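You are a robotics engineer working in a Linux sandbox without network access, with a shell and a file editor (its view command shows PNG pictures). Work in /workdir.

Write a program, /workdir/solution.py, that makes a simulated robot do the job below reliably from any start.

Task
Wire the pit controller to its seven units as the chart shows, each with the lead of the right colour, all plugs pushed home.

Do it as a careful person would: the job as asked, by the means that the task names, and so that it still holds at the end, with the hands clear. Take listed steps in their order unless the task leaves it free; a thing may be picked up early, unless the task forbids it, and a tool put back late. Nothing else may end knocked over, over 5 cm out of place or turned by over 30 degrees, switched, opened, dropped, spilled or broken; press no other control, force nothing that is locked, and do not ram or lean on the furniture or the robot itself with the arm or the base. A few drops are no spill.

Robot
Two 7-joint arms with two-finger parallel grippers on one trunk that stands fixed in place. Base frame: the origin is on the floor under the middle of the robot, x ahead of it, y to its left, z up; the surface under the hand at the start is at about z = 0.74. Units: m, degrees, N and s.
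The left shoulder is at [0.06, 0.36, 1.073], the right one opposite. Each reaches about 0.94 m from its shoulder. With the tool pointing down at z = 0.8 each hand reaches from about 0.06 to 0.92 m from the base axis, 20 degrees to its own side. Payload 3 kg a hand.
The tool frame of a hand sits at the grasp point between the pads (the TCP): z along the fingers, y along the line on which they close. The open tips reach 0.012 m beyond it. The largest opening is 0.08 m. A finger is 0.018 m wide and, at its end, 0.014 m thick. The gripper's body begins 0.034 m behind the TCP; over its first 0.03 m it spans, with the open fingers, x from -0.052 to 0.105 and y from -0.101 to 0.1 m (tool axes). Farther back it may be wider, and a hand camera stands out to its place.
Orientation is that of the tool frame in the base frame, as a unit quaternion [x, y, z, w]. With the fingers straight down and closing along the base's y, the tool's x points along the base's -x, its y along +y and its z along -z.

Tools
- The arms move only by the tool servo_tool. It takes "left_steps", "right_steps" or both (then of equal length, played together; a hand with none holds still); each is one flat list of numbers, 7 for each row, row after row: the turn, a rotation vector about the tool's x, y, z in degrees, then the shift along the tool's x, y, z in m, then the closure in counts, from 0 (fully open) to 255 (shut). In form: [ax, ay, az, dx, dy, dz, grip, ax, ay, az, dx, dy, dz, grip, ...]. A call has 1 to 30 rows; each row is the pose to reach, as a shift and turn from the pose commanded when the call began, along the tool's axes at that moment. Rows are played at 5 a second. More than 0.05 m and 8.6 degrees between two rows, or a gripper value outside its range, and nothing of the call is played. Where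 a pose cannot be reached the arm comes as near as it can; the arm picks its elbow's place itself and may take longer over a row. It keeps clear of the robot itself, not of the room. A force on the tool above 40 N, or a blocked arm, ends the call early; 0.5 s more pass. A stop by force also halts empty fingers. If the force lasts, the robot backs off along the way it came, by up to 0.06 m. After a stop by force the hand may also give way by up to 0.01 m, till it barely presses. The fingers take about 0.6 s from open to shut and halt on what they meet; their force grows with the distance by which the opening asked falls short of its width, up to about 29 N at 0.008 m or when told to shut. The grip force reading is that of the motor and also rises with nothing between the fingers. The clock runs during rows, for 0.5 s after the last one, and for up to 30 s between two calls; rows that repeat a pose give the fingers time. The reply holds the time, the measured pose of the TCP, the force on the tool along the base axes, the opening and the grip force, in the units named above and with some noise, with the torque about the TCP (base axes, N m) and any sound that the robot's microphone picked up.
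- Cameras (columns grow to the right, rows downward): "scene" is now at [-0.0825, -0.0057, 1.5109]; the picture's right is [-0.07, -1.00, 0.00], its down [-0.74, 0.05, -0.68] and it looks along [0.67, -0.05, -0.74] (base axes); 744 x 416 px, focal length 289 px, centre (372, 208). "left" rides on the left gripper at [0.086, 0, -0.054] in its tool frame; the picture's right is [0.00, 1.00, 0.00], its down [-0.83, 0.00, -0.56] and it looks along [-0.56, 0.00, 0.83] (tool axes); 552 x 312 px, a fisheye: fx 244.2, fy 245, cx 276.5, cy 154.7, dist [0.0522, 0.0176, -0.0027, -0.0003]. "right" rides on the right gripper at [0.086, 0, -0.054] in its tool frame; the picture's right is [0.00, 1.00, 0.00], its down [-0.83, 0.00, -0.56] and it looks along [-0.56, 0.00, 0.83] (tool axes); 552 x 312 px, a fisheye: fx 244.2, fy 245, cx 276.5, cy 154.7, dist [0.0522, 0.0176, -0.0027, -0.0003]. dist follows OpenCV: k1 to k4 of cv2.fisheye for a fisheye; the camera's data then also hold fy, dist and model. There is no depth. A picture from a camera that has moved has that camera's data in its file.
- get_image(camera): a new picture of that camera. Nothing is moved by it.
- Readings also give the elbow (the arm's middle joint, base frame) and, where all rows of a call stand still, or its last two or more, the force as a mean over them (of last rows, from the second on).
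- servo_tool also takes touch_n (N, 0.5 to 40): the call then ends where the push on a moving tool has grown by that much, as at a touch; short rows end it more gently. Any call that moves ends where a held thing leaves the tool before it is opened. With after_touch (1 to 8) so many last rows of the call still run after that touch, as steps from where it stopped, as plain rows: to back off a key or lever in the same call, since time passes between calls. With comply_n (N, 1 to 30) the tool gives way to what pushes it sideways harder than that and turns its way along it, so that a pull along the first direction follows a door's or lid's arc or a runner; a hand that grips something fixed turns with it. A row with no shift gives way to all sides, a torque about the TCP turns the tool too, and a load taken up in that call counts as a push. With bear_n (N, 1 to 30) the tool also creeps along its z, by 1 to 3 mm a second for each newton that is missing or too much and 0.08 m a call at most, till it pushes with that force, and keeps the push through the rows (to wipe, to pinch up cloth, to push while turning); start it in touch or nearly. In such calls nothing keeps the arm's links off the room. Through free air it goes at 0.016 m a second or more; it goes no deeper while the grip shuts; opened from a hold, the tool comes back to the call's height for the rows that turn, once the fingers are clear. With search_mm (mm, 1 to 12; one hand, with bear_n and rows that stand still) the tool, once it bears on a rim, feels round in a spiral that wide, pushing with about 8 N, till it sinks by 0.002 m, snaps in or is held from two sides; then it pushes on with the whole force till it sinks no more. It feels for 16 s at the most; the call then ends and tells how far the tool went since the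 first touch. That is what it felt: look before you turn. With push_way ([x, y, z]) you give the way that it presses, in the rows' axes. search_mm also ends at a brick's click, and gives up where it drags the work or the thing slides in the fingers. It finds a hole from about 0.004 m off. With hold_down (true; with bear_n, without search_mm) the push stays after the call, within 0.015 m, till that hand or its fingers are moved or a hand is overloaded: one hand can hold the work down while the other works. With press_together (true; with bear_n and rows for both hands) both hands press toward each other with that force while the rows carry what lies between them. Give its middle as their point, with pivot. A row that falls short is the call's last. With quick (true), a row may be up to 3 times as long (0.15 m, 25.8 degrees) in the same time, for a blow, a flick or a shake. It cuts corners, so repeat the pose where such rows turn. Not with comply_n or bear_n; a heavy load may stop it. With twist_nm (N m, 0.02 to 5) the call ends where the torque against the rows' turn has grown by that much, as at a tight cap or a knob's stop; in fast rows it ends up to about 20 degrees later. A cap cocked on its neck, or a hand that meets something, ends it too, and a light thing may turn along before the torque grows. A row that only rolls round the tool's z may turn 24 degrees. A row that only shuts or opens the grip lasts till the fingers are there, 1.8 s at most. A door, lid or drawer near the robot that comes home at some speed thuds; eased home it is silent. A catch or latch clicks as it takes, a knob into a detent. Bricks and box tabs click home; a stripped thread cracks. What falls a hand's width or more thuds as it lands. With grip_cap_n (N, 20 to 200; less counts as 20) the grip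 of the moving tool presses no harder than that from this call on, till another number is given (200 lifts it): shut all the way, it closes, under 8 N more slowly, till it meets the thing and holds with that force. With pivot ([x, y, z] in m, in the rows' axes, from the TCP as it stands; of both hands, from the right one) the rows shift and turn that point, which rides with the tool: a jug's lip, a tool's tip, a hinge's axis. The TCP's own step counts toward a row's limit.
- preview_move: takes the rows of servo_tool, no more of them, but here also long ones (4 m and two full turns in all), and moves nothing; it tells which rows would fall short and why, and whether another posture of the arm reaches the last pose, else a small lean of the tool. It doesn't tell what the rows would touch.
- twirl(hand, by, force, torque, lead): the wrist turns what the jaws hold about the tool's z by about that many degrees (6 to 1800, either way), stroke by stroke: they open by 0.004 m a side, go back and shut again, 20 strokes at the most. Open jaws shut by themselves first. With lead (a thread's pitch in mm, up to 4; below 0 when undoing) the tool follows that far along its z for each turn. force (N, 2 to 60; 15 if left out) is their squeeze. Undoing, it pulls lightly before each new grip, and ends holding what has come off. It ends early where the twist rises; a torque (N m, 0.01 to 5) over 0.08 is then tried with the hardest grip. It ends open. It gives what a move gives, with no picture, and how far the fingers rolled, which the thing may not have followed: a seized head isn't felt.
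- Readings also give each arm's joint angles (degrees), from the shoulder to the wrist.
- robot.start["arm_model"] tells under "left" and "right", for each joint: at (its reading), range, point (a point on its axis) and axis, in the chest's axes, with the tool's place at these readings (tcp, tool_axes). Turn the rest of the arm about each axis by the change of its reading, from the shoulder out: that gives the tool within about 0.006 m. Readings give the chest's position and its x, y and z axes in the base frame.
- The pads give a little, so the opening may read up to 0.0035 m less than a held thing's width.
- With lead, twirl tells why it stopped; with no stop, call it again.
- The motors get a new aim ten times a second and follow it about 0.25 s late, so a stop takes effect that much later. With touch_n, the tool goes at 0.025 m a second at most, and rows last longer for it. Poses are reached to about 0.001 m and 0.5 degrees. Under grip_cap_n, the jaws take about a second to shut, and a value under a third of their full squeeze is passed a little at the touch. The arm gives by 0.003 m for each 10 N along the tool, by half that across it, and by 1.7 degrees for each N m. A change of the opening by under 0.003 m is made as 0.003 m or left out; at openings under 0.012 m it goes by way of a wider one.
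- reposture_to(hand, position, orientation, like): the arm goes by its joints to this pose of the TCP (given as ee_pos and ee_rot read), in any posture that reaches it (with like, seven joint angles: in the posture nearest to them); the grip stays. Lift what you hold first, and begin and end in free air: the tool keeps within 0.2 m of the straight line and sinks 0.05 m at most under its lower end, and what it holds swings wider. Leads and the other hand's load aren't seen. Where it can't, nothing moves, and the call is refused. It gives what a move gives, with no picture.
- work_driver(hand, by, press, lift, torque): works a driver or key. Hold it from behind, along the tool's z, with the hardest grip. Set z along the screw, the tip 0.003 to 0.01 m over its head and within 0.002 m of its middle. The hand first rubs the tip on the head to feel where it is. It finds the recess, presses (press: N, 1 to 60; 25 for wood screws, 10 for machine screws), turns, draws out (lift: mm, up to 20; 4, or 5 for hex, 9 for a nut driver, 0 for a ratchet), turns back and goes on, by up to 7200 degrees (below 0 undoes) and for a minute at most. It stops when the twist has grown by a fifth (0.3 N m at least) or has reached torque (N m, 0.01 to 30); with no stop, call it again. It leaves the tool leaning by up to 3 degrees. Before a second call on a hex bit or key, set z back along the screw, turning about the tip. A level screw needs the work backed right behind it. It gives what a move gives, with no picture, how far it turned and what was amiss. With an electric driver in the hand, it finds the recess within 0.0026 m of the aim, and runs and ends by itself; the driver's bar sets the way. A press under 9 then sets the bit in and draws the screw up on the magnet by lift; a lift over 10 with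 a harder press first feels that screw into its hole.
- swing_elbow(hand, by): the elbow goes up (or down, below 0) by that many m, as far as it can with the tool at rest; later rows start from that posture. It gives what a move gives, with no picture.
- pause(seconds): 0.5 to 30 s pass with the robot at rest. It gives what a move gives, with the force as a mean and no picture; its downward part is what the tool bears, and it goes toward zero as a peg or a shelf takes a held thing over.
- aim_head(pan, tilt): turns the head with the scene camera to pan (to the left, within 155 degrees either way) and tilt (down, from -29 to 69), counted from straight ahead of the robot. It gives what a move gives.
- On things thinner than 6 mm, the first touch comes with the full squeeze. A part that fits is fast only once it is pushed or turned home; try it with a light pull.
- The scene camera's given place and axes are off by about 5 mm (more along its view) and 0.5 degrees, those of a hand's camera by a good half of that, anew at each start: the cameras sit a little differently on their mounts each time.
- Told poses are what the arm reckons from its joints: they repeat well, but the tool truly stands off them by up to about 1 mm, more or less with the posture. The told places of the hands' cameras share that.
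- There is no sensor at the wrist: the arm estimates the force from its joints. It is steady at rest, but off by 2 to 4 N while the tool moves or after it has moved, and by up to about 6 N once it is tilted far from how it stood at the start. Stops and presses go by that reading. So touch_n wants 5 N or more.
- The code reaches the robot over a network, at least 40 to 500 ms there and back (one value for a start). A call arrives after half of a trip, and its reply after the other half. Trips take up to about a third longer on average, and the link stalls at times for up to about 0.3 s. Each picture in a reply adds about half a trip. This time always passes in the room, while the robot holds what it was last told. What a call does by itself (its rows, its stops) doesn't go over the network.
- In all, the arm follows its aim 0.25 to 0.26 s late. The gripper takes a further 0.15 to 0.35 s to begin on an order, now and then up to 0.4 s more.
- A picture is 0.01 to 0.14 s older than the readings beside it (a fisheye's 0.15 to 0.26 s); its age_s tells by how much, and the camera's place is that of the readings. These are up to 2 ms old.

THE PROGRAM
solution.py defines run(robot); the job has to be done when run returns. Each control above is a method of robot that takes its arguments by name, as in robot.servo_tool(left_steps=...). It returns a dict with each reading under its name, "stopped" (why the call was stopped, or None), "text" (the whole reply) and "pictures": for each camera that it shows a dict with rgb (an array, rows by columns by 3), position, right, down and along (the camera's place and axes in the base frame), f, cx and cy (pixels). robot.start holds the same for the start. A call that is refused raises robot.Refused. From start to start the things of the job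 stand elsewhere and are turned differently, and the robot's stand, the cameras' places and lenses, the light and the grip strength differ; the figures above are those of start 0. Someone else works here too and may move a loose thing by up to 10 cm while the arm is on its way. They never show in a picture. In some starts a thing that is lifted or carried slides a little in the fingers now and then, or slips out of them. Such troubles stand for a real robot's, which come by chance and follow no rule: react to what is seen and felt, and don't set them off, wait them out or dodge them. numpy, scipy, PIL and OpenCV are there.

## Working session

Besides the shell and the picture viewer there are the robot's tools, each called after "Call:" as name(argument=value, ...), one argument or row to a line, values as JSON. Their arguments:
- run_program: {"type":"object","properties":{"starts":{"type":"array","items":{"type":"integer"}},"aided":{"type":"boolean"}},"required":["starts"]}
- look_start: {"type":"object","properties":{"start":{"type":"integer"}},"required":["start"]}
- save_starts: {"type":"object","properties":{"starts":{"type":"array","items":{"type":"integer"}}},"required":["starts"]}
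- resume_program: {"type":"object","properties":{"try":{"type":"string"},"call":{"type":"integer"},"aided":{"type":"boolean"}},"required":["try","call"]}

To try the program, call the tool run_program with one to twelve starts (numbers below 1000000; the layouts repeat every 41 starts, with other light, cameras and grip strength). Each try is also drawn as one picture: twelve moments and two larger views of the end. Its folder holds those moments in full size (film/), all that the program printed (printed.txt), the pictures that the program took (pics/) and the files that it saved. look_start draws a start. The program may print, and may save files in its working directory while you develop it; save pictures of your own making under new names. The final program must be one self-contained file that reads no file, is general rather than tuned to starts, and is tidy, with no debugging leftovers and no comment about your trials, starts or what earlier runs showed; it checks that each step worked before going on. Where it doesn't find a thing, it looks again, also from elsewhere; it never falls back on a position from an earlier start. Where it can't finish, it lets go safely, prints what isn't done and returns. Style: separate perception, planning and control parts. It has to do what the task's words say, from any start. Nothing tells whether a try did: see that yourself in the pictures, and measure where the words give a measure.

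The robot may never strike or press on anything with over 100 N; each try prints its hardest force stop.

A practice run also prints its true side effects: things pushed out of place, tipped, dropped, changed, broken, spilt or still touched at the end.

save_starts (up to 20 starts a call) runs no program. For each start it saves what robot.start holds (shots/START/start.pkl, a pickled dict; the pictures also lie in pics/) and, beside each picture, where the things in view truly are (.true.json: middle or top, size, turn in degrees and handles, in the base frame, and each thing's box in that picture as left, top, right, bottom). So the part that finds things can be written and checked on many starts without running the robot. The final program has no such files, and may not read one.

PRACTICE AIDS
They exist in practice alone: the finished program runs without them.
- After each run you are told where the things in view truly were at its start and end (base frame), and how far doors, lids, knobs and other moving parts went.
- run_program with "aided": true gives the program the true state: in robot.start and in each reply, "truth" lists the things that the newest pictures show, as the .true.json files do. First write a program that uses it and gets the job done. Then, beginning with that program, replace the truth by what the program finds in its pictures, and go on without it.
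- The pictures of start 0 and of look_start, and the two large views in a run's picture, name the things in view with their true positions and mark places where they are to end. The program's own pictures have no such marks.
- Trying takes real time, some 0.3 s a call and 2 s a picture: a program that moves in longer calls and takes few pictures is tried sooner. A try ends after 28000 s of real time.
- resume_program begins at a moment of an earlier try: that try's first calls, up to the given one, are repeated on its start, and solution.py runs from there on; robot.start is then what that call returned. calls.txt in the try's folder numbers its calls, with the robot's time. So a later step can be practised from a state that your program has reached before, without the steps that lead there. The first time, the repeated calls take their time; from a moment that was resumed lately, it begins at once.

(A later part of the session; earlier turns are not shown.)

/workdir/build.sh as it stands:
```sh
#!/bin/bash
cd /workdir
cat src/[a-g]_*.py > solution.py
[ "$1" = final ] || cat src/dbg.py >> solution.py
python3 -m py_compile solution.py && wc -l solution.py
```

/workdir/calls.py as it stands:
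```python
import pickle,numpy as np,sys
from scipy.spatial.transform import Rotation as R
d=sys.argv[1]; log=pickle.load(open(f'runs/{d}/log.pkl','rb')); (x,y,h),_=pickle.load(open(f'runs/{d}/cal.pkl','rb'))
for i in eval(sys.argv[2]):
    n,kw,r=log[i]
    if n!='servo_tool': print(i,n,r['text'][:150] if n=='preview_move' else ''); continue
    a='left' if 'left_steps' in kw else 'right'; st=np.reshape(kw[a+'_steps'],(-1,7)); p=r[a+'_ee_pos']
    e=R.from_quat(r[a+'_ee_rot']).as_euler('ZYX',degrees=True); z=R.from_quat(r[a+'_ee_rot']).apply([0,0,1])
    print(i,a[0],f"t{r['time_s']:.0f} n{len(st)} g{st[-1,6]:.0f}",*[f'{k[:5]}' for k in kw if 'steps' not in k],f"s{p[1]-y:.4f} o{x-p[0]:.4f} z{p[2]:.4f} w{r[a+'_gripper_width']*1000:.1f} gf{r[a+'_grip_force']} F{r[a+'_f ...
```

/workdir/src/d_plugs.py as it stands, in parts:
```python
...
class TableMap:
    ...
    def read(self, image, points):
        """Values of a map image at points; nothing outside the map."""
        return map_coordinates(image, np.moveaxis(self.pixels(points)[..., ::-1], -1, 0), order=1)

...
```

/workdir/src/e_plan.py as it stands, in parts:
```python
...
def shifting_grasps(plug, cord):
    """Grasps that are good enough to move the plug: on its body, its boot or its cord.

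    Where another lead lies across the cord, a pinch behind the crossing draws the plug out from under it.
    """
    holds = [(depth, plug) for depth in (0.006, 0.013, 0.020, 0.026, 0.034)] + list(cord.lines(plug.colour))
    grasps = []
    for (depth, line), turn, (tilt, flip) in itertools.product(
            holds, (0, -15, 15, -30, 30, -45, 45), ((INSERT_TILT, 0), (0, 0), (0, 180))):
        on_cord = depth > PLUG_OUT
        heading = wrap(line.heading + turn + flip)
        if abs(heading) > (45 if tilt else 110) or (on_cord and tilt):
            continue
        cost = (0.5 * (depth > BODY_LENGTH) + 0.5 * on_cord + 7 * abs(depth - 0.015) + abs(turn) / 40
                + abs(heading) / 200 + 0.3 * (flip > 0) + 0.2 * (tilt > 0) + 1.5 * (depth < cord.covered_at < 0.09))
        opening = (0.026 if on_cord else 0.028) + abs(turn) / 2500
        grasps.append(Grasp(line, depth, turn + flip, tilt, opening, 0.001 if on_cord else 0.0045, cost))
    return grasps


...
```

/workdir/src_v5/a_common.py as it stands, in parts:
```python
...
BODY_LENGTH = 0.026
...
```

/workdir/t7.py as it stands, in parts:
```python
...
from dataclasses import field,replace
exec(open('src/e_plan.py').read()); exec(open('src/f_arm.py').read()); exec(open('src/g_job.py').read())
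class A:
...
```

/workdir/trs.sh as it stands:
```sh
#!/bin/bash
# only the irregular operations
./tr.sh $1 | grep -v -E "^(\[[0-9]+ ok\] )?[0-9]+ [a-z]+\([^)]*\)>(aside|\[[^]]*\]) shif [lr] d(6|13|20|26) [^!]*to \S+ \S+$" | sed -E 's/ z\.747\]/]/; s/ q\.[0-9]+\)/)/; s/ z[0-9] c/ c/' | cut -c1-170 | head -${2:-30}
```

```bash
cd /workdir && python3 - <<'E'
import pickle,collections,re
rows=pickle.load(open('v/cl.pkl','rb'))
for r in rows:
    if r[12]: print(r[0],r[1],r[12][:110])
c=collections.defaultdict(list)
for r in rows:
    if r[2]=='_shift' and int(r[0][:3])>=17: c[min(r[3],40),abs(((r[4]+90)%180)-90)].append(r)
for k in sorted(c): print(k,len(c[k]),sum(r[8]=='True' for r in c[k]),[(r[0][:3]+'_'+r[0][9:],r[1],r[3],round(r[11],1),r[8][0]) for r in c[k]] if k[0]>=34 else '')
E
python3 calls.py 012_start46 "range(242,247)"; python3 calls.py 012_start77 "range(749,754)"
```

```text
012_start46 244 stopped in row 1 (right hand): the force on the tool passed its limit at 40 N (the readings are from after the
012_start77 751 stopped in row 1 (left hand): the force on the tool passed its limit at 59 N (the readings are from after the 
023_start85 341 stopped in row 1 (right hand): the force on the tool passed its limit at 80 N (the readings are from after the
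(6, 0.0) 27 27 
(6, 15.0) 8 6 
(6, 30.0) 6 5 
(13, 0.0) 310 307 
(13, 15.0) 5 5 
(13, 30.0) 2 2 
(13, 45.0) 2 0 
(20, 0.0) 36 35 
(20, 15.0) 4 3 
(20, 30.0) 1 1 
(20, 45.0) 2 1 
(26, 0.0) 36 33 
(26, 15.0) 1 1 
(26, 30.0) 3 3 
(26, 45.0) 1 1 
(34, 0.0) 4 4 [('018_100', 81, 34, 13.8, 'T'), ('020_111', 985, 34, 14.3, 'T'), ('020_120', 410, 34, 14.8, 'T'), ('023_88', 278, 34, 14.4, 'T')]
(34, 30.0) 2 1 [('017_96', 519, 34, 13.8, 'F'), ('023_85', 341, 34, 3.4, 'T')]
(34, 45.0) 1 1 [('020_115', 217, 34, 5.9, 'T')]
(40, 0.0) 26 19 [('017_96', 534, 154, 3.0, 'T'), ('018_102', 589, 190, 0.0, 'F'), ('018_102', 667, 94, 2.3, 'T'), ('018_102', 709, 58, 2.6, 'T'), ('018_159', 422, 130, 2.6, 'T'), ('020_105', 637, 142, 2.9, 'F'), ('020_105', 1031, 94, 2.6, 'T'), ('020_105', 1063, 142, 2.4, 'T'), ('020_105', 1092, 130, 2.2, 'T'), ('020_105', 1107, 154, 2.2, 'T'), ('020_106', 302, 58, 2.9, 'T'), ('020_107', 375, 118, 2.9, 'T'), ('020_108', 300, 106, 2.6, 'T'), ('020_111', 609, 58, 3.1, 'F'), ('020_120', 147, 46, 2.6, 'T'), ('020_87', 1140, 94, 3.0, 'T'), ('023_128', 142, 70, 2.8, 'T'), ('023_128', 411, 130, 3.1, 'T'), ('023_128', 539, 118, 3.1, 'T'), ('023_151', 329, 46, 2.9, 'T'), ('023_151', 457, 118, 3.2, 'F'), ('023_152', 446, 94, 2.0, 'F'), ('023_152', 457, 142, 3.4, 'F'), ('023_85', 190, 106, 0.0, 'F'), ('023_85', 205, 130, 2.6, 'T'), ('023_88', 75, 70, 2.6, 'T')]
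(40, 15.0) 1 0 [('020_110', 373, 58, 3.2, 'F')]
242 r t618 n10 g108 s-0.3324 o0.0627 z0.8037 w45.9 gf0.1 F[-0.6, -0.8, 0.3]  
243 r t620 n9 g108 touch s-0.3331 o0.0637 z0.7615 w45.9 gf0.0 F[-0.7, -0.2, 1.4]   the force on the tool changed by as much as was asked; the 
244 r t622 n3 g255 s-0.3335 o0.0641 z0.7624 w1.7 gf30.3 F[-0.3, 0.6, 1.7]   the force on the tool passed its limit at 40 N (the reading
245 r t623 n1 g255 s-0.3332 o0.0640 z0.7677 w1.7 gf30.8 F[0.2, 0.2, 0.1]  
246 r t641 n14 g255 touch s-0.1245 o0.1410 z0.8259 w1.4 gf31.2 F[0.2, -1.8, 0.8]  
749 l t1892 n8 g147 s0.1991 o0.1210 z0.8020 w33.9 gf0.0 F[0.8, 1.8, -0.9]  
750 l t1895 n10 g147 touch s0.1989 o0.1206 z0.7601 w33.9 gf0.0 F[1.7, 0.2, 1.7]   the force on the tool changed by as much as was asked; the 
751 l t1896 n3 g255 s0.1971 o0.1205 z0.7608 w3.2 gf43.2 F[2.7, -0.2, -0.4]   the force on the tool passed its limit at 59 N (the reading
752 l t1897 n1 g255 s0.1969 o0.1209 z0.7663 w3.2 gf42.9 F[1.3, 1.3, -2.1]  
753 l t1899 n11 g255 touch s0.1963 o0.1274 z0.7698 w3.2 gf42.9 F[4.4, -1.7, 0.5]   the force on the tool changed by as much as was asked; the 
```

```bash
cd /workdir && python3 - <<'E'
p='src/e_plan.py'; s=open(p).read()
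s=s.replace("if abs(heading) > (45 if tilt else 110) or (on_cord and tilt):","if abs(heading) > (45 if tilt else 110) or (on_cord and tilt) or (depth > BODY_LENGTH and turn):")
s=s.replace("""    Where another lead lies across the cord, a pinch behind the crossing draws the plug out from under it.
""","""    Where another lead lies across the cord, a pinch behind the crossing draws the plug out from under it.
    Only the body is taken askew, since a boot or cord would wedge in the fingers.
""")
open(p,'w').write(s)
E
for r in 151 128 90 152 88; do echo == $r; ./trs.sh 023_start$r 22; done; ls runs/023_start151/film | head -20
```

```text
== 151
(black red green purple white blue yellow)
93 black(s.089 o.096 h18)>LIFT shif r d13 V c.10 to s.100 o.120
[2 ok] 147 red(s-.131 o.089 h-24)>LIFT shif l d26 V c.20 to s.037 o.105
214 white  notfound
218 green(s-.241 o.086 h21)>LIFT shif r d13 V c.12 to s-.188 o.195
233 green(s-.191 o.195 h17)>S-.254 shif r d13 V c.10 to s-.225 o.090
[2 ok] (white purple blue yellow)
289 white(s-.054 o.177 h3)>LIFT noplan
292 white(s.037 o.234 h56)>LIFT close!w27.6 [s.042 o.229 z.762]  STOP shif r d6 V c.40 to s-.113 o.210 FAIL
322 white(s-.055 o.174 h6)>LIFT w2.9 shif r d46 V c1.23 to s-.375 o.090
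336 white(s-.380 o.089 h9)>S-.403 _insert!w14.3 [s-.402 o.079 z.786] plug r d26 c.00 FAIL
354 white(s-.379 o.089 h8)>S-.403 _insert!w14.3 [s-.407 o.080 z.785] plug r d26 turn10 c1.13 FAIL
370 white(s-.376 o.088 h14)>S-.403 shif r d13 V c.09 to s-.400 o.120
[2 ok] 429 purple(s-.156 o.031 h44)>LIFT noplan
432 purple(s-.073 o.292 h166)>LIFT noplan
435 purple(s-.157 o.031 h44)>LIFT w29.3 shif r d13 turn-45 c1.35 to s-.150 o.090 FAIL
446 purple(s-.073 o.292 h166)>LIFT noplan
449 purple(s-.157 o.032 h43)>LIFT w3.2 _carry!w2.7 [s-.207 o.154 z.791]  STOP shif r d118 V c2.67 to s-.163 o.150 FAIL
464 purple(s-.071 o.295 h164)>LIFT noplan
[3 ok] 603 yellow(s.400 o.094 h62)>S.190 shif r d26 turn-45 c1.54 to s.300 o.180
[1 ok]
== 128
(black red green purple white blue yellow)
86 yellow  notfound
90 black(s.103 o.105 h-31)>LIFT shif l d13 V c.17 to s.100 o.105
129 black(s.366 o.154 h21)>S.385 w2.8 shif r d70 V c1.63 to s.362 o.090
205 red(s-.147 o.129 h-22)>LIFT shif l d13 V c.12 to s.062 o.105
219 red(s.355 o.166 h43)>S.285 shif r d6 turn15 V c.78 to s.375 o.150
285 green(s-.244 o.030 h11)>LIFT noplan
290 green(s-.193 o.051 h10)>LIFT shif r d26 V c.13 to s-.000 o.105
[1 ok] 348 green(s-.238 o.123 h-24)>S-.255 _insert!w14.3 [s-.249 o.072 z.795] plug r d26 tilt25 c.27 FAIL
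366 green(s-.240 o.117 h-52)>S-.255 shif l d6 turn15 c1.56 to s-.213 o.090
[1 ok] 404 purple(s-.368 o.054 h-63)>[s-.129 o.130] w3.1 shif r d130 V c2.08 to s-.125 o.135
[2 ok] 524 blue(s.225 o.196 h1)>LIFT noplan
528 blue(s.235 o.192 h-15)>LIFT noplan
532 blue(s.225 o.196 h1)>LIFT w3.1 shif r d118 V c1.76 to s-.250 o.090
[1 ok] 564 blue(s-.203 o.122 h60)>S-.330 _insert!w14.3 [s-.335 o.083 z.792] plug r d26 tilt25 c.45 FAIL
582 blue(s-.204 o.120 h57)>S-.330 shif l d6 turn-30 V c1.17 to s-.250 o.195
597 blue(s-.250 o.199 h1)>S-.330 shif l d13 V c.02 to s-.263 o.225
612 blue(s-.265 o.224 h-7)>S-.330 shif l d13 V c.05 to s-.250 o.180
625 blue(s-.249 o.181 h1)>S-.330 shif r d13 V c.02 to s-.400 o.105
639 blue(s-.399 o.103 h-4)>S-.330 _insert!w14.3 [s-.327 o.074 z.784] plug r d26 tilt25 c.00 FAIL
[3 ok]
== 90
(black red green purple white blue yellow)
89 black(s.083 o.148 h-0)>LIFT shif l d13 V c.02 to s.100 o.105
196 red(s-.137 o.107 h-32)>LIFT shif l d13 V c.17 to s.037 o.105
210 red(s.037 o.102 h-2)>S.036 _insert!w14.4 [s.029 o.096 z.793] plug r d26 c.00 FAIL
230 red(s.036 o.102 h-7)>S.036 _insert!w14.4 [s.032 o.097 z.787] plug r d26 turn10 c1.13 FAIL
246 red(s.039 o.100 h-1)>S.036 shif r d13 V c.02 to s.062 o.105
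[1 ok] 274 red(s.227 o.133 h29)>S.285 shif r d6 V c.24 to s.237 o.105
[2 ok] 449 blue(s.233 o.206 h17)>LIFT shif r d13 V c.10 to s-.300 o.195
[4 ok] 564 press -.1799  close!w80.1 [s.524 o.128 z1.075]
[0 ok]
== 152
(black red green purple white blue yellow)
74 blue  notfound
91 black(s.090 o.081 h3)>LIFT shif l d13 V c.03 to s.112 o.105
131 black(s.111 o.104 h-9)>S.072 shif r d6 V c.12 to s.087 o.165
147 black(s.087 o.163 h-29)>S.072 _insert!w14.5 [s.071 o.139 z.789] plug r d26 c.00 FAIL
[2 ok] 214 white(s.050 o.089 h-93)>aside noplan
220 white(s.052 o.089 h-96)>aside noplan
228 white(s.044 o.094 h-124)>aside close!w33.5 [s.039 o.098 z.767]  STOP shif r d6 turn165 V c1.21 to s.025 o.150 FAIL
238 white(s.052 o.087 h-89)>aside noplan
250 red(s-.148 o.076 h4)>LIFT shif l d13 V c.03 to s.025 o.150
[2 ok] 407 white(s.045 o.103 h-86)>LIFT noplan
409 white(s.054 o.086 h-88)>LIFT noplan
413 white(s.046 o.102 h-84)>LIFT noplan
416 white(s.054 o.085 h-87)>LIFT noplan
419 white(s.045 o.102 h-94)>LIFT noplan
422 white(s.055 o.086 h-87)>LIFT noplan
439 white(s.046 o.102 h-84)>[s-.172 o.130] w2.0 _carry!w.0 [s.008 o.175 z.945] thud STOP shif l d94 V c3.59 to s-.188 o.210 FAIL
450 white(s-.015 o.108 h-101)>[s-.172 o.130] w3.4 _carry!w3.2 [s.104 o.142 z.773] thud STOP shif l d142 V c2.13 to s-.188 o.210 FAIL
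[1 ok] 544 UNPLUG white -.0720 530 white  notfound
555 white(s-.096 o.092 h-6)>LIFT w18.4 shif r d13 V c.04 to s-.113 o.105
[4 ok]
== 88
(black red green purple white blue yellow)
66 blue(s.172 o.123 h8)>aside w2.6 shif r d70 V c1.46 to s.175 o.240
109 black(s.086 o.139 h24)>LIFT shif l d13 V c.13 to s.100 o.105
223 red(s-.145 o.136 h1)>LIFT shif l d13 V c.02 to s.025 o.090
237 red(s.020 o.093 h-13)>S.036 _insert!w14.3 [s.040 o.091 z.788] plug r d26 c.04 FAIL
[1 ok] 271 red(s.247 o.133 h35)>S.285 shif r d34 V c1.03 to s.275 o.195
[1 ok] 308 green(s-.273 o.137 h-6)>LIFT shif r d13 V c.04 to s-.263 o.105
[2 ok] 437 white(s-.004 o.138 h-10)>LIFT noplan
439 white(s.025 o.140 h-3)>LIFT noplan
441 white(s-.004 o.139 h-11)>LIFT close!w40.0 [s-.001 o.159 z.762]  STOP shif l d34 turn30 V c1.73 to s-.300 o.195 FAIL
449 white(s.025 o.137 h-10)>LIFT shif r d26 turn-30 V c1.18 to s-.113 o.105
[4 ok]
00_0s.png
01_51s.png
02_96s.png
03_165s.png
04_305s.png
05_459s.png
06_713s.png
07_931s.png
08_1174s.png
09_1448s.png
10_1717s.png
11_2017s.png
```

View /workdir/runs/023_start151/film.png

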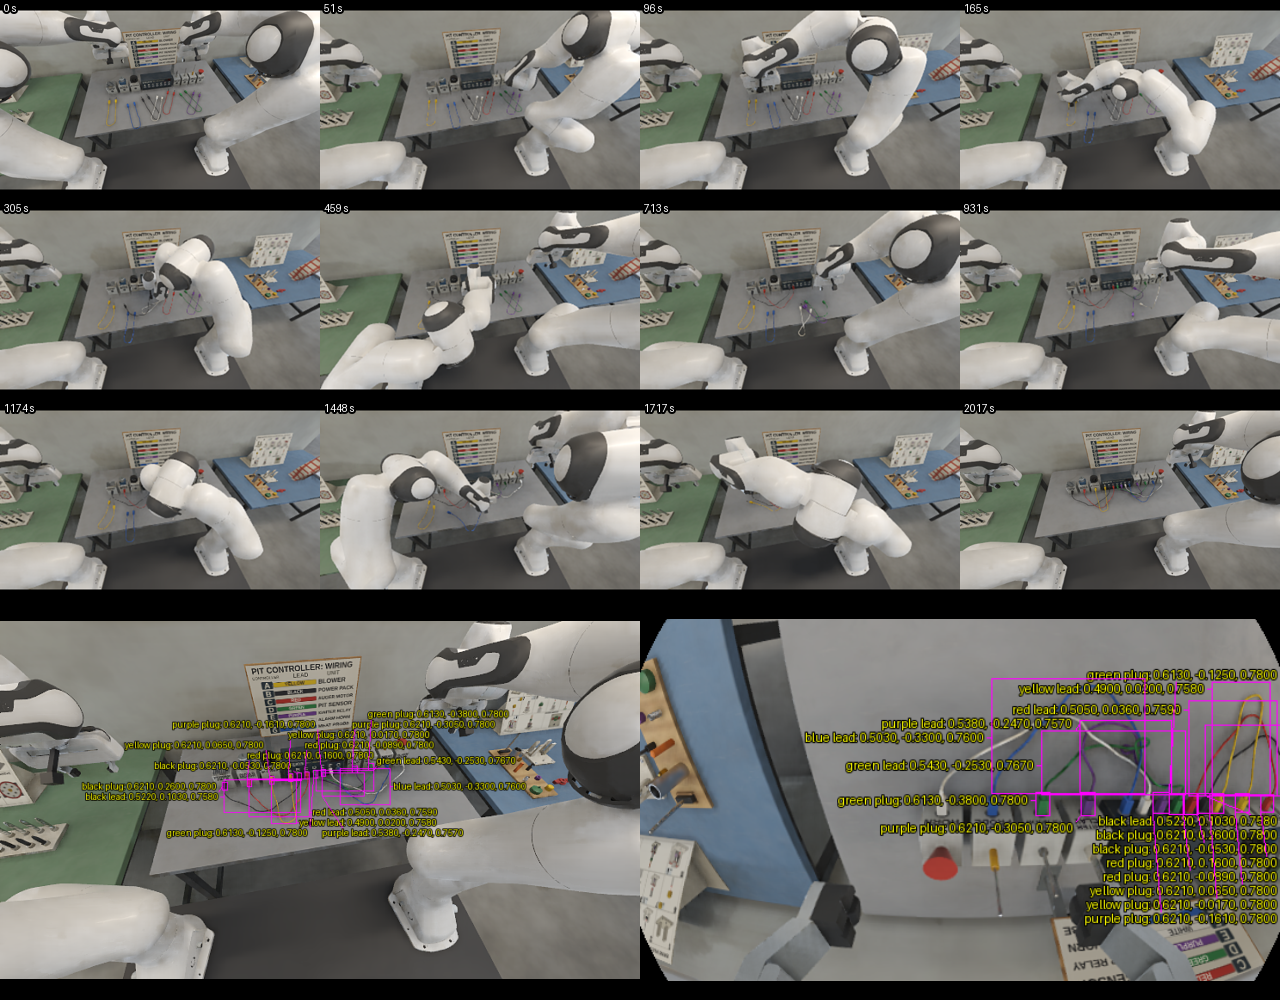

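```bash
cd /workdir && rm -rf src_v6 && cp -r src src_v6 && ./build.sh
```

```text
1896 solution.py
```

Call:
run_program(
  starts=[89,93,94,98,99,101,103,104,112,113,117,121],
)

```text
start 89: the program ran to its end; ended at 1760 s after 618 calls; force stops 0; side effects: none; picture: runs/024_start89/film.png
truly, at the start (base frame, m): black lead middle [0.461, 0.006, 0.743]; black plug middle [0.598, 0.016, 0.747], turned -97.0 degrees; black plug middle [0.591, -0.038, 0.747], turned -97.0 degrees; red lead middle [0.47, -0.205, 0.743]; red plug middle [0.607, -0.215, 0.747], turned -106.0 degrees; red plug middle [0.592, -0.267, 0.747], turned -106.0 degrees; yellow lead middle [0.569, 0.31, 0.743]; yellow plug middle [0.694, 0.256, 0.747], turned -125.0 degrees; yellow plug middle [0.663, 0.211, 0.747], turned -125.0 degrees; purple lead middle [0.518, -0.523, 0.743]; purple plug middle [0.648, -0.481, 0.747], turned -83.0 degrees; purple plug middle [0.654, -0.534, 0.747], turned -83.0 degrees; green lead middle [0.577, -0.441, 0.743]; green plug middle [0.686, -0.372, 0.747], turned -70.0 degrees; green plug middle [0.705, -0.422, 0.747], turned -70.0 degrees; blue lead middle [0.46, 0.181, 0.743]
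truly, at the end (base frame, m): black lead middle [0.621, 0.104, 0.758]; black plug middle [0.721, 0.26, 0.78], turned -91.0 degrees; black plug middle [0.721, -0.053, 0.78], turned -91.0 degrees; red lead middle [0.605, 0.036, 0.759]; red plug middle [0.721, 0.16, 0.78], turned -90.0 degrees; red plug middle [0.721, -0.089, 0.78], turned -91.0 degrees; yellow lead middle [0.59, 0.019, 0.758]; yellow plug middle [0.721, 0.065, 0.78], turned -91.0 degrees; yellow plug middle [0.721, -0.017, 0.78], turned -90.0 degrees; purple lead middle [0.593, -0.236, 0.757]; purple plug middle [0.721, -0.161, 0.78], turned -90.0 degrees; purple plug middle [0.721, -0.305, 0.78], turned -89.0 degrees; green lead middle [0.607, -0.254, 0.757]; green plug middle [0.713, -0.125, 0.78], turned -91.0 degrees; green plug middle [0.713, -0.38, 0.78], turned -89.0 degrees; blue lead middle [0.602, -0.343, 0.758]
All plugs are home.

start 93: the program ran to its end; ended at 1577 s after 572 calls; force stops 0; side effects: none; picture: runs/024_start93/film.png
truly, at the start (base frame, m): black lead middle [0.416, -0.039, 0.743]; black plug middle [0.545, 0.007, 0.747], turned -82.0 degrees; black plug middle [0.553, -0.046, 0.747], turned -82.0 degrees; red lead middle [0.424, -0.262, 0.743]; red plug middle [0.559, -0.237, 0.747], turned -91.0 degrees; red plug middle [0.558, -0.291, 0.747], turned -91.0 degrees; yellow lead middle [0.5, 0.171, 0.743]; yellow plug middle [0.623, 0.231, 0.747], turned -75.0 degrees; yellow plug middle [0.636, 0.179, 0.747], turned -75.0 degrees; purple lead middle [0.389, -0.504, 0.743]; purple plug middle [0.51, -0.442, 0.747], turned -74.0 degrees; purple plug middle [0.525, -0.494, 0.747], turned -74.0 degrees; green lead middle [0.477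, -0.405, 0.743]; green plug middle [0.587, -0.338, 0.747], turned -71.0 degrees; green plug middle [0.605, -0.389, 0.747], turned -71.0 degrees; blue lead middle [0.375, 0.081, 0.743]
truly, at the end (base frame, m): black lead middle [0.572, 0.103, 0.758]; black plug middle [0.671, 0.26, 0.78], turned -89.0 degrees; black plug middle [0.671, -0.053, 0.78], turned -91.0 degrees; red lead middle [0.556, 0.032, 0.76]; red plug middle [0.671, 0.16, 0.78], turned 168.0 degrees; red plug middle [0.671, -0.089, 0.78], turned -90.0 degrees; yellow lead middle [0.54, 0.019, 0.76]; yellow plug middle [0.671, 0.065, 0.78], turned -90.0 degrees; yellow plug middle [0.671, -0.017, 0.78], turned -90.0 degrees; purple lead middle [0.543, -0.235, 0.758]; purple plug middle [0.671, -0.161, 0.78], turned -91.0 degrees; purple plug middle [0.671, -0.305, 0.78], turned -91.0 degrees; green lead middle [0.557, -0.252, 0.757]; green plug middle [0.663, -0.125, 0.78], turned -90.0 degrees; green plug middle [0.663, -0.38, 0.78], turned -91.0 degrees; blue lead middle [0.551, -0.341, 0.759]
All plugs are home.

start 94: the program ran to its end; ended at 1924 s after 661 calls; force stops 0; side effects: none; picture: runs/024_start94/film.png
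truly, at the start (base frame, m): black lead middle [0.476, 0.01, 0.743]; black plug middle [0.609, 0.044, 0.747], turned -87.0 degrees; black plug middle [0.612, -0.01, 0.747], turned -87.0 degrees; red lead middle [0.406, -0.159, 0.743]; red plug middle [0.543, -0.157, 0.747], turned -100.0 degrees; red plug middle [0.533, -0.21, 0.747], turned -100.0 degrees; yellow lead middle [0.354, 0.258, 0.742]; yellow plug middle [0.489, 0.28, 0.747], turned -92.0 degrees; yellow plug middle [0.487, 0.226, 0.747], turned -92.0 degrees; purple lead middle [0.367, -0.408, 0.743]; purple plug middle [0.494, -0.358, 0.747], turned -80.0 degrees; purple plug middle [0.504, -0.411, 0.747], turned -80.0 degrees; green lead middle [0.414, -0.332, 0.743]; green plug middle [0.515, -0.26, 0.747], turned -57.0 degrees; green plug middle [0.544, -0.306, 0.747], turned -57.0 degrees; blue lead middle [0.415, 0.152, 0.743]
truly, at the end (base frame, m): black lead middle [0.57, 0.153, 0.761]; black plug middle [0.671, 0.31, 0.78], turned -89.0 degrees; black plug middle [0.671, -0.003, 0.78], turned -91.0 degrees; red lead middle [0.554, 0.087, 0.76]; red plug middle [0.671, 0.21, 0.78], turned -89.0 degrees; red plug middle [0.671, -0.039, 0.78], turned -91.0 degrees; yellow lead middle [0.539, 0.077, 0.76]; yellow plug middle [0.671, 0.115, 0.78], turned -90.0 degrees; yellow plug middle [0.671, 0.033, 0.78], turned -91.0 degrees; purple lead middle [0.543, -0.184, 0.757]; purple plug middle [0.671, -0.111, 0.78], turned -91.0 degrees; purple plug middle [0.671, -0.255, 0.78], turned -90.0 degrees; green lead middle [0.557, -0.198, 0.757]; green plug middle [0.663, -0.075, 0.78], turned -90.0 degrees; green plug middle [0.663, -0.33, 0.78], turned -91.0 degrees; blue lead middle [0.561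, -0.315, 0.763]
All plugs are home.

start 98: the program ran to its end; ended at 2023 s after 721 calls; force stops 0; side effects: none; picture: runs/024_start98/film.png
truly, at the start (base frame, m): black lead middle [0.43, -0.015, 0.743]; black plug middle [0.551, 0.048, 0.747], turned -74.0 degrees; black plug middle [0.567, -0.004, 0.747], turned -74.0 degrees; red lead middle [0.427, -0.158, 0.743]; red plug middle [0.561, -0.154, 0.747], turned -96.0 degrees; red plug middle [0.557, -0.205, 0.747], turned -102.0 degrees; yellow lead middle [0.38, 0.243, 0.743]; yellow plug middle [0.508, 0.29, 0.747], turned -81.0 degrees; yellow plug middle [0.516, 0.237, 0.747], turned -81.0 degrees; purple lead middle [0.407, -0.408, 0.743]; purple plug middle [0.542, -0.387, 0.747], turned -92.0 degrees; purple plug middle [0.54, -0.441, 0.747], turned -92.0 degrees; green lead middle [0.452, -0.318, 0.743]; green plug middle [0.565, -0.256, 0.747], turned -73.0 degrees; green plug middle [0.58, -0.307, 0.747], turned -73.0 degrees; blue lead middle [0.458, 0.108, 0.743]
truly, at the end (base frame, m): black lead middle [0.571, 0.161, 0.76]; black plug middle [0.671, 0.31, 0.78], turned -90.0 degrees; black plug middle [0.671, -0.003, 0.78], turned -91.0 degrees; red lead middle [0.555, 0.086, 0.76]; red plug middle [0.671, 0.21, 0.78], turned -90.0 degrees; red plug middle [0.671, -0.039, 0.78], turned -90.0 degrees; yellow lead middle [0.54, 0.078, 0.759]; yellow plug middle [0.671, 0.115, 0.78], turned -91.0 degrees; yellow plug middle [0.671, 0.033, 0.78], turned -91.0 degrees; purple lead middle [0.543, -0.184, 0.758]; purple plug middle [0.671, -0.111, 0.78], turned -90.0 degrees; purple plug middle [0.671, -0.255, 0.78], turned -90.0 degrees; green lead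 middle [0.557, -0.204, 0.757]; green plug middle [0.663, -0.075, 0.78], turned -90.0 degrees; green plug middle [0.663, -0.33, 0.78], turned -90.0 degrees; blue lead middle [0.551, -0.292, 0.759]
All plugs are home.

start 99: the program ran to its end; ended at 1724 s after 569 calls; force stops 0; side effects: none; picture: runs/024_start99/film.png
truly, at the start (base frame, m): black lead middle [0.524, 0.101, 0.743]; black plug middle [0.664, 0.11, 0.747], turned -108.0 degrees; black plug middle [0.648, 0.059, 0.747], turned -108.0 degrees; red lead middle [0.488, -0.134, 0.743]; red plug middle [0.624, -0.117, 0.747], turned -94.0 degrees; red plug middle [0.62, -0.171, 0.747], turned -94.0 degrees; yellow lead middle [0.468, 0.341, 0.743]; yellow plug middle [0.601, 0.372, 0.747], turned -89.0 degrees; yellow plug middle [0.603, 0.318, 0.747], turned -89.0 degrees; purple lead middle [0.498, -0.375, 0.743]; purple plug middle [0.635, -0.379, 0.747], turned -103.0 degrees; purple plug middle [0.623, -0.431, 0.747], turned -103.0 degrees; green lead middle [0.514, -0.257, 0.743]; green plug middle [0.642, -0.239, 0.747], turned -94.0 degrees; green plug middle [0.638, -0.293, 0.747], turned -94.0 degrees; blue lead middle [0.407, 0.156, 0.742]
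truly, at the end (base frame, m): black lead middle [0.622, 0.202, 0.759]; black plug middle [0.721, 0.36, 0.78], turned -90.0 degrees; black plug middle [0.721, 0.047, 0.78], turned -90.0 degrees; red lead middle [0.606, 0.135, 0.758]; red plug middle [0.721, 0.26, 0.78], turned -90.0 degrees; red plug middle [0.721, 0.011, 0.78], turned -91.0 degrees; yellow lead middle [0.59, 0.121, 0.758]; yellow plug middle [0.721, 0.165, 0.78], turned -90.0 degrees; yellow plug middle [0.721, 0.083, 0.78], turned -91.0 degrees; purple lead middle [0.592, -0.135, 0.759]; purple plug middle [0.721, -0.061, 0.78], turned -90.0 degrees; purple plug middle [0.721, -0.205, 0.78], turned -90.0 degrees; green lead middle [0.608, -0.153, 0.756]; green plug middle [0.713, -0.025, 0.78], turned -91.0 degrees; green plug middle [0.713, -0.28, 0.78], turned -90.0 degrees; blue lead middle [0.601, -0.242, 0.759]
All plugs are home.

start 101: the program ran to its end; ended at 2697 s after 1008 calls; force stops 0; side effects: none; picture: runs/024_start101/film.png
truly, at the start (base frame, m): black lead middle [0.433, 0.043, 0.744]; black plug middle [0.552, 0.116, 0.747], turned -70.0 degrees; black plug middle [0.567, 0.064, 0.747], turned -71.0 degrees; red lead middle [0.463, -0.167, 0.744]; red plug middle [0.6, -0.127, 0.747], turned -83.0 degrees; red plug middle [0.593, -0.175, 0.747], turned -80.0 degrees; yellow lead middle [0.466, 0.336, 0.743]; yellow plug middle [0.603, 0.336, 0.747], turned -101.0 degrees; yellow plug middle [0.592, 0.283, 0.747], turned -101.0 degrees; purple lead middle [0.516, -0.434, 0.743]; purple plug middle [0.613, -0.337, 0.747], turned -56.0 degrees; purple plug middle [0.643, -0.382, 0.747], turned -56.0 degrees; green lead middle [0.495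, -0.232, 0.744]; green plug middle [0.618, -0.224, 0.747], turned -97.0 degrees; green plug middle [0.621, -0.277, 0.747], turned -100.0 degrees; blue lead middle [0.443, 0.201, 0.743]
truly, at the end (base frame, m): black lead middle [0.571, 0.203, 0.759]; black plug middle [0.671, 0.36, 0.78], turned -90.0 degrees; black plug middle [0.671, 0.047, 0.78], turned -91.0 degrees; red lead middle [0.555, 0.136, 0.759]; red plug middle [0.671, 0.26, 0.78], turned -90.0 degrees; red plug middle [0.671, 0.011, 0.78], turned -90.0 degrees; yellow lead middle [0.54, 0.123, 0.758]; yellow plug middle [0.671, 0.165, 0.78], turned -91.0 degrees; yellow plug middle [0.671, 0.083, 0.78], turned -91.0 degrees; purple lead middle [0.542, -0.13, 0.759]; purple plug middle [0.671, -0.061, 0.78], turned -90.0 degrees; purple plug middle [0.671, -0.205, 0.78], turned -90.0 degrees; green lead middle [0.557, -0.152, 0.768]; green plug middle [0.663, -0.025, 0.78], turned -90.0 degrees; green plug middle [0.663, -0.28, 0.78], turned -90.0 degrees; blue lead middle [0.551, -0.244, 0.759]
All plugs are home.

start 103: the program ran to its end; ended at 3692 s after 1353 calls; force stops 4, the hardest at 42 N; side effects: none; picture: runs/024_start103/film.png
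truly, at the start (base frame, m): black lead middle [0.432, 0.011, 0.743]; black plug middle [0.562, 0.055, 0.747], turned -83.0 degrees; black plug middle [0.569, 0.001, 0.747], turned -83.0 degrees; red lead middle [0.433, -0.162, 0.745]; red plug middle [0.569, -0.17, 0.747], turned -104.0 degrees; red plug middle [0.556, -0.223, 0.748], turned -105.0 degrees; yellow lead middle [0.453, 0.302, 0.743]; yellow plug middle [0.589, 0.313, 0.747], turned -97.0 degrees; yellow plug middle [0.583, 0.259, 0.747], turned -97.0 degrees; purple lead middle [0.435, -0.414, 0.743]; purple plug middle [0.564, -0.367, 0.747], turned -81.0 degrees; purple plug middle [0.572, -0.421, 0.747], turned -81.0 degrees; green lead middle [0.515, -0.274, 0.743]; green plug middle [0.643, -0.256, 0.747], turned -94.0 degrees; green plug middle [0.639, -0.31, 0.747], turned -94.0 degrees; blue lead middle [0.501, 0.178, 0.743]
truly, at the end (base frame, m): black lead middle [0.573, 0.153, 0.757]; black plug middle [0.671, 0.31, 0.78], turned -90.0 degrees; black plug middle [0.671, -0.003, 0.78], turned -90.0 degrees; red lead middle [0.555, 0.086, 0.759]; red plug middle [0.671, 0.21, 0.78], turned -90.0 degrees; red plug middle [0.671, -0.039, 0.78], turned -90.0 degrees; yellow lead middle [0.54, 0.078, 0.758]; yellow plug middle [0.671, 0.115, 0.78], turned -90.0 degrees; yellow plug middle [0.671, 0.033, 0.78], turned -90.0 degrees; purple lead middle [0.543, -0.186, 0.758]; purple plug middle [0.671, -0.111, 0.78], turned -90.0 degrees; purple plug middle [0.671, -0.255, 0.78], turned -90.0 degrees; green lead middle [0.557, -0.204, 0.758]; green plug middle [0.663, -0.075, 0.78], turned -90.0 degrees; green plug middle [0.663, -0.33, 0.78], turned -90.0 degrees; blue lead middle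 [0.551, -0.291, 0.76]
All plugs are home.

start 104: the program ran to its end; ended at 1503 s after 568 calls; force stops 0; side effects: none; picture: runs/024_start104/film.png
truly, at the start (base frame, m): black lead middle [0.433, 0.087, 0.743]; black plug middle [0.568, 0.109, 0.747], turned -92.0 degrees; black plug middle [0.566, 0.055, 0.747], turned -92.0 degrees; red lead middle [0.394, -0.171, 0.743]; red plug middle [0.525, -0.133, 0.747], turned -85.0 degrees; red plug middle [0.53, -0.187, 0.747], turned -85.0 degrees; yellow lead middle [0.434, 0.314, 0.743]; yellow plug middle [0.549, 0.389, 0.747], turned -68.0 degrees; yellow plug middle [0.569, 0.339, 0.747], turned -68.0 degrees; purple lead middle [0.386, -0.429, 0.743]; purple plug middle [0.495, -0.346, 0.747], turned -64.0 degrees; purple plug middle [0.519, -0.395, 0.747], turned -64.0 degrees; green lead middle [0.471, -0.296, 0.743]; green plug middle [0.586, -0.236, 0.747], turned -74.0 degrees; green plug middle [0.6, -0.288, 0.747], turned -74.0 degrees; blue lead middle [0.329, 0.232, 0.743]
truly, at the end (base frame, m): black lead middle [0.522, 0.203, 0.758]; black plug middle [0.621, 0.36, 0.78], turned -90.0 degrees; black plug middle [0.621, 0.047, 0.78], turned -90.0 degrees; red lead middle [0.506, 0.135, 0.758]; red plug middle [0.621, 0.26, 0.78], turned -90.0 degrees; red plug middle [0.621, 0.011, 0.78], turned -91.0 degrees; yellow lead middle [0.49, 0.122, 0.758]; yellow plug middle [0.621, 0.165, 0.78], turned -91.0 degrees; yellow plug middle [0.621, 0.083, 0.78], turned -91.0 degrees; purple lead middle [0.493, -0.135, 0.758]; purple plug middle [0.621, -0.061, 0.78], turned -90.0 degrees; purple plug middle [0.621, -0.205, 0.78], turned -90.0 degrees; green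 lead middle [0.507, -0.154, 0.757]; green plug middle [0.613, -0.025, 0.78], turned -90.0 degrees; green plug middle [0.613, -0.28, 0.78], turned -90.0 degrees; blue lead middle [0.501, -0.243, 0.759]
All plugs are home.

start 112: the program ran to its end; ended at 1658 s after 626 calls; force stops 0; side effects: none; picture: runs/024_start112/film.png
truly, at the start (base frame, m): black lead middle [0.432, 0.086, 0.743]; black plug middle [0.56, 0.064, 0.747], turned -111.0 degrees; black plug middle [0.555, 0.013, 0.747], turned -114.0 degrees; red lead middle [0.452, -0.161, 0.743]; red plug middle [0.588, -0.147, 0.747], turned -96.0 degrees; red plug middle [0.583, -0.201, 0.747], turned -96.0 degrees; yellow lead middle [0.425, 0.263, 0.743]; yellow plug middle [0.561, 0.273, 0.747], turned -97.0 degrees; yellow plug middle [0.555, 0.219, 0.747], turned -97.0 degrees; purple lead middle [0.469, -0.476, 0.743]; purple plug middle [0.571, -0.385, 0.747], turned -60.0 degrees; purple plug middle [0.599, -0.432, 0.747], turned -60.0 degrees; green lead middle [0.434, -0.342, 0.743]; green plug middle [0.547, -0.28, 0.747], turned -73.0 degrees; green plug middle [0.562, -0.332, 0.747], turned -73.0 degrees; blue lead middle [0.416, 0.187, 0.744]
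truly, at the end (base frame, m): black lead middle [0.571, 0.154, 0.76]; black plug middle [0.671, 0.31, 0.78], turned -89.0 degrees; black plug middle [0.671, -0.003, 0.78], turned -91.0 degrees; red lead middle [0.555, 0.083, 0.761]; red plug middle [0.671, 0.21, 0.78], turned -89.0 degrees; red plug middle [0.671, -0.039, 0.78], turned -90.0 degrees; yellow lead middle [0.54, 0.071, 0.758]; yellow plug middle [0.671, 0.115, 0.78], turned -91.0 degrees; yellow plug middle [0.671, 0.033, 0.78], turned -90.0 degrees; purple lead middle [0.543, -0.184, 0.758]; purple plug middle [0.671, -0.111, 0.78], turned -90.0 degrees; purple plug middle [0.671, -0.255, 0.78], turned -90.0 degrees; green lead middle [0.557, -0.204, 0.757]; green plug middle [0.663, -0.075, 0.78], turned -91.0 degrees; green plug middle [0.663, -0.33, 0.78], turned -91.0 degrees; blue lead middle [0.551, -0.292, 0.76]
All plugs are home.

start 113: the program ran to its end; ended at 1702 s after 608 calls; force stops 0; side effects: none; picture: runs/024_start113/film.png
truly, at the start (base frame, m): black lead middle [0.453, 0.01, 0.743]; black plug middle [0.586, 0.044, 0.747], turned -87.0 degrees; black plug middle [0.588, -0.01, 0.747], turned -87.0 degrees; red lead middle [0.471, -0.181, 0.743]; red plug middle [0.602, -0.145, 0.747], turned -86.0 degrees; red plug middle [0.606, -0.198, 0.747], turned -86.0 degrees; yellow lead middle [0.566, 0.37, 0.743]; yellow plug middle [0.691, 0.315, 0.747], turned -125.0 degrees; yellow plug middle [0.66, 0.271, 0.747], turned -125.0 degrees; purple lead middle [0.512, -0.433, 0.743]; purple plug middle [0.645, -0.404, 0.747], turned -89.0 degrees; purple plug middle [0.646, -0.458, 0.747], turned -89.0 degrees; green lead middle [0.47,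 -0.288, 0.743]; green plug middle [0.599, -0.288, 0.747], turned -102.0 degrees; green plug middle [0.588, -0.34, 0.747], turned -102.0 degrees; blue lead middle [0.534, 0.192, 0.743]
truly, at the end (base frame, m): black lead middle [0.622, 0.153, 0.758]; black plug middle [0.721, 0.31, 0.78], turned -90.0 degrees; black plug middle [0.721, -0.003, 0.78], turned -91.0 degrees; red lead middle [0.605, 0.086, 0.759]; red plug middle [0.721, 0.21, 0.78], turned -90.0 degrees; red plug middle [0.721, -0.039, 0.78], turned -90.0 degrees; yellow lead middle [0.59, 0.071, 0.758]; yellow plug middle [0.721, 0.115, 0.78], turned -91.0 degrees; yellow plug middle [0.721, 0.033, 0.78], turned -91.0 degrees; purple lead middle [0.593, -0.184, 0.758]; purple plug middle [0.721, -0.111, 0.78], turned -91.0 degrees; purple plug middle [0.721, -0.255, 0.78], turned -90.0 degrees; green lead middle [0.608, -0.203, 0.757]; green plug middle [0.713, -0.075, 0.78], turned -90.0 degrees; green plug middle [0.713, -0.33, 0.78], turned -90.0 degrees; blue lead middle [0.602, -0.293, 0.758]
All plugs are home.

start 117: the program ran to its end; ended at 1940 s after 694 calls; force stops 0; side effects: none; picture: runs/024_start117/film.png
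truly, at the start (base frame, m): black lead middle [0.466, 0.05, 0.743]; black plug middle [0.588, 0.112, 0.747], turned -74.0 degrees; black plug middle [0.603, 0.061, 0.747], turned -74.0 degrees; red lead middle [0.54, -0.138, 0.743]; red plug middle [0.675, -0.117, 0.747], turned -93.0 degrees; red plug middle [0.673, -0.171, 0.747], turned -93.0 degrees; yellow lead middle [0.536, 0.43, 0.743]; yellow plug middle [0.664, 0.382, 0.747], turned -122.0 degrees; yellow plug middle [0.636, 0.336, 0.747], turned -122.0 degrees; purple lead middle [0.54, -0.312, 0.743]; purple plug middle [0.676, -0.326, 0.747], turned -107.0 degrees; purple plug middle [0.66, -0.378, 0.747], turned -107.0 degrees; green lead middle [0.429, -0.21, 0.743]; green plug middle [0.558, -0.205, 0.747], turned -100.0 degrees; green plug middle [0.549, -0.258, 0.747], turned -100.0 degrees; blue lead middle [0.472, 0.228, 0.743]
truly, at the end (base frame, m): black lead middle [0.626, 0.205, 0.769]; black plug middle [0.721, 0.36, 0.78], turned -90.0 degrees; black plug middle [0.721, 0.047, 0.78], turned -91.0 degrees; red lead middle [0.605, 0.134, 0.759]; red plug middle [0.721, 0.26, 0.78], turned -90.0 degrees; red plug middle [0.721, 0.011, 0.78], turned -91.0 degrees; yellow lead middle [0.591, 0.138, 0.764]; yellow plug middle [0.721, 0.165, 0.78], turned 90.0 degrees; yellow plug middle [0.721, 0.083, 0.78], turned -90.0 degrees; purple lead middle [0.608, -0.118, 0.776]; purple plug middle [0.721, -0.061, 0.78], turned -91.0 degrees; purple plug middle [0.721, -0.205, 0.78], turned 90.0 degrees; green lead middle [0.608, -0.153, 0.757]; green plug middle [0.713, -0.025, 0.78], turned -90.0 degrees; green plug middle [0.713, -0.28, 0.78], turned -90.0 degrees; blue lead middle [0.601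, -0.242, 0.762]
All plugs are home.

start 121: the program ran to its end; ended at 2141 s after 643 calls; force stops 2, the hardest at 41 N; side effects: none; picture: runs/024_start121/film.png
truly, at the start (base frame, m): black lead middle [0.447, 0.087, 0.743]; black plug middle [0.569, 0.15, 0.747], turned -74.0 degrees; black plug middle [0.583, 0.099, 0.747], turned -74.0 degrees; red lead middle [0.441, -0.106, 0.743]; red plug middle [0.545, -0.076, 0.747], turned -54.0 degrees; red plug middle [0.576, -0.12, 0.747], turned -54.0 degrees; yellow lead middle [0.41, 0.353, 0.743]; yellow plug middle [0.544, 0.377, 0.747], turned -91.0 degrees; yellow plug middle [0.543, 0.323, 0.747], turned -91.0 degrees; purple lead middle [0.451, -0.257, 0.743]; purple plug middle [0.579, -0.305, 0.747], turned -122.0 degrees; purple plug middle [0.551, -0.351, 0.747], turned -122.0 degrees; green lead middle [0.371, -0.145, 0.743]; green plug middle [0.5, -0.152, 0.747], turned -105.0 degrees; green plug middle [0.486, -0.204, 0.747], turned -105.0 degrees; blue lead middle [0.501, 0.289, 0.743]
truly, at the end (base frame, m): black lead middle [0.572, 0.254, 0.758]; black plug middle [0.671, 0.41, 0.78], turned -90.0 degrees; black plug middle [0.671, 0.097, 0.78], turned -91.0 degrees; red lead middle [0.56, 0.201, 0.759]; red plug middle [0.671, 0.31, 0.78], turned -90.0 degrees; red plug middle [0.671, 0.061, 0.78], turned -91.0 degrees; yellow lead middle [0.54, 0.169, 0.758]; yellow plug middle [0.671, 0.215, 0.78], turned -90.0 degrees; yellow plug middle [0.671, 0.133, 0.78], turned -91.0 degrees; purple lead middle [0.543, -0.084, 0.758]; purple plug middle [0.671, -0.011, 0.78], turned -91.0 degrees; purple plug middle [0.671, -0.155, 0.78], turned -91.0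 degrees; green lead middle [0.557, -0.103, 0.758]; green plug middle [0.663, 0.025, 0.78], turned -91.0 degrees; green plug middle [0.663, -0.23, 0.78], turned -90.0 degrees; blue lead middle [0.552, -0.198, 0.759]
All plugs are home.
```

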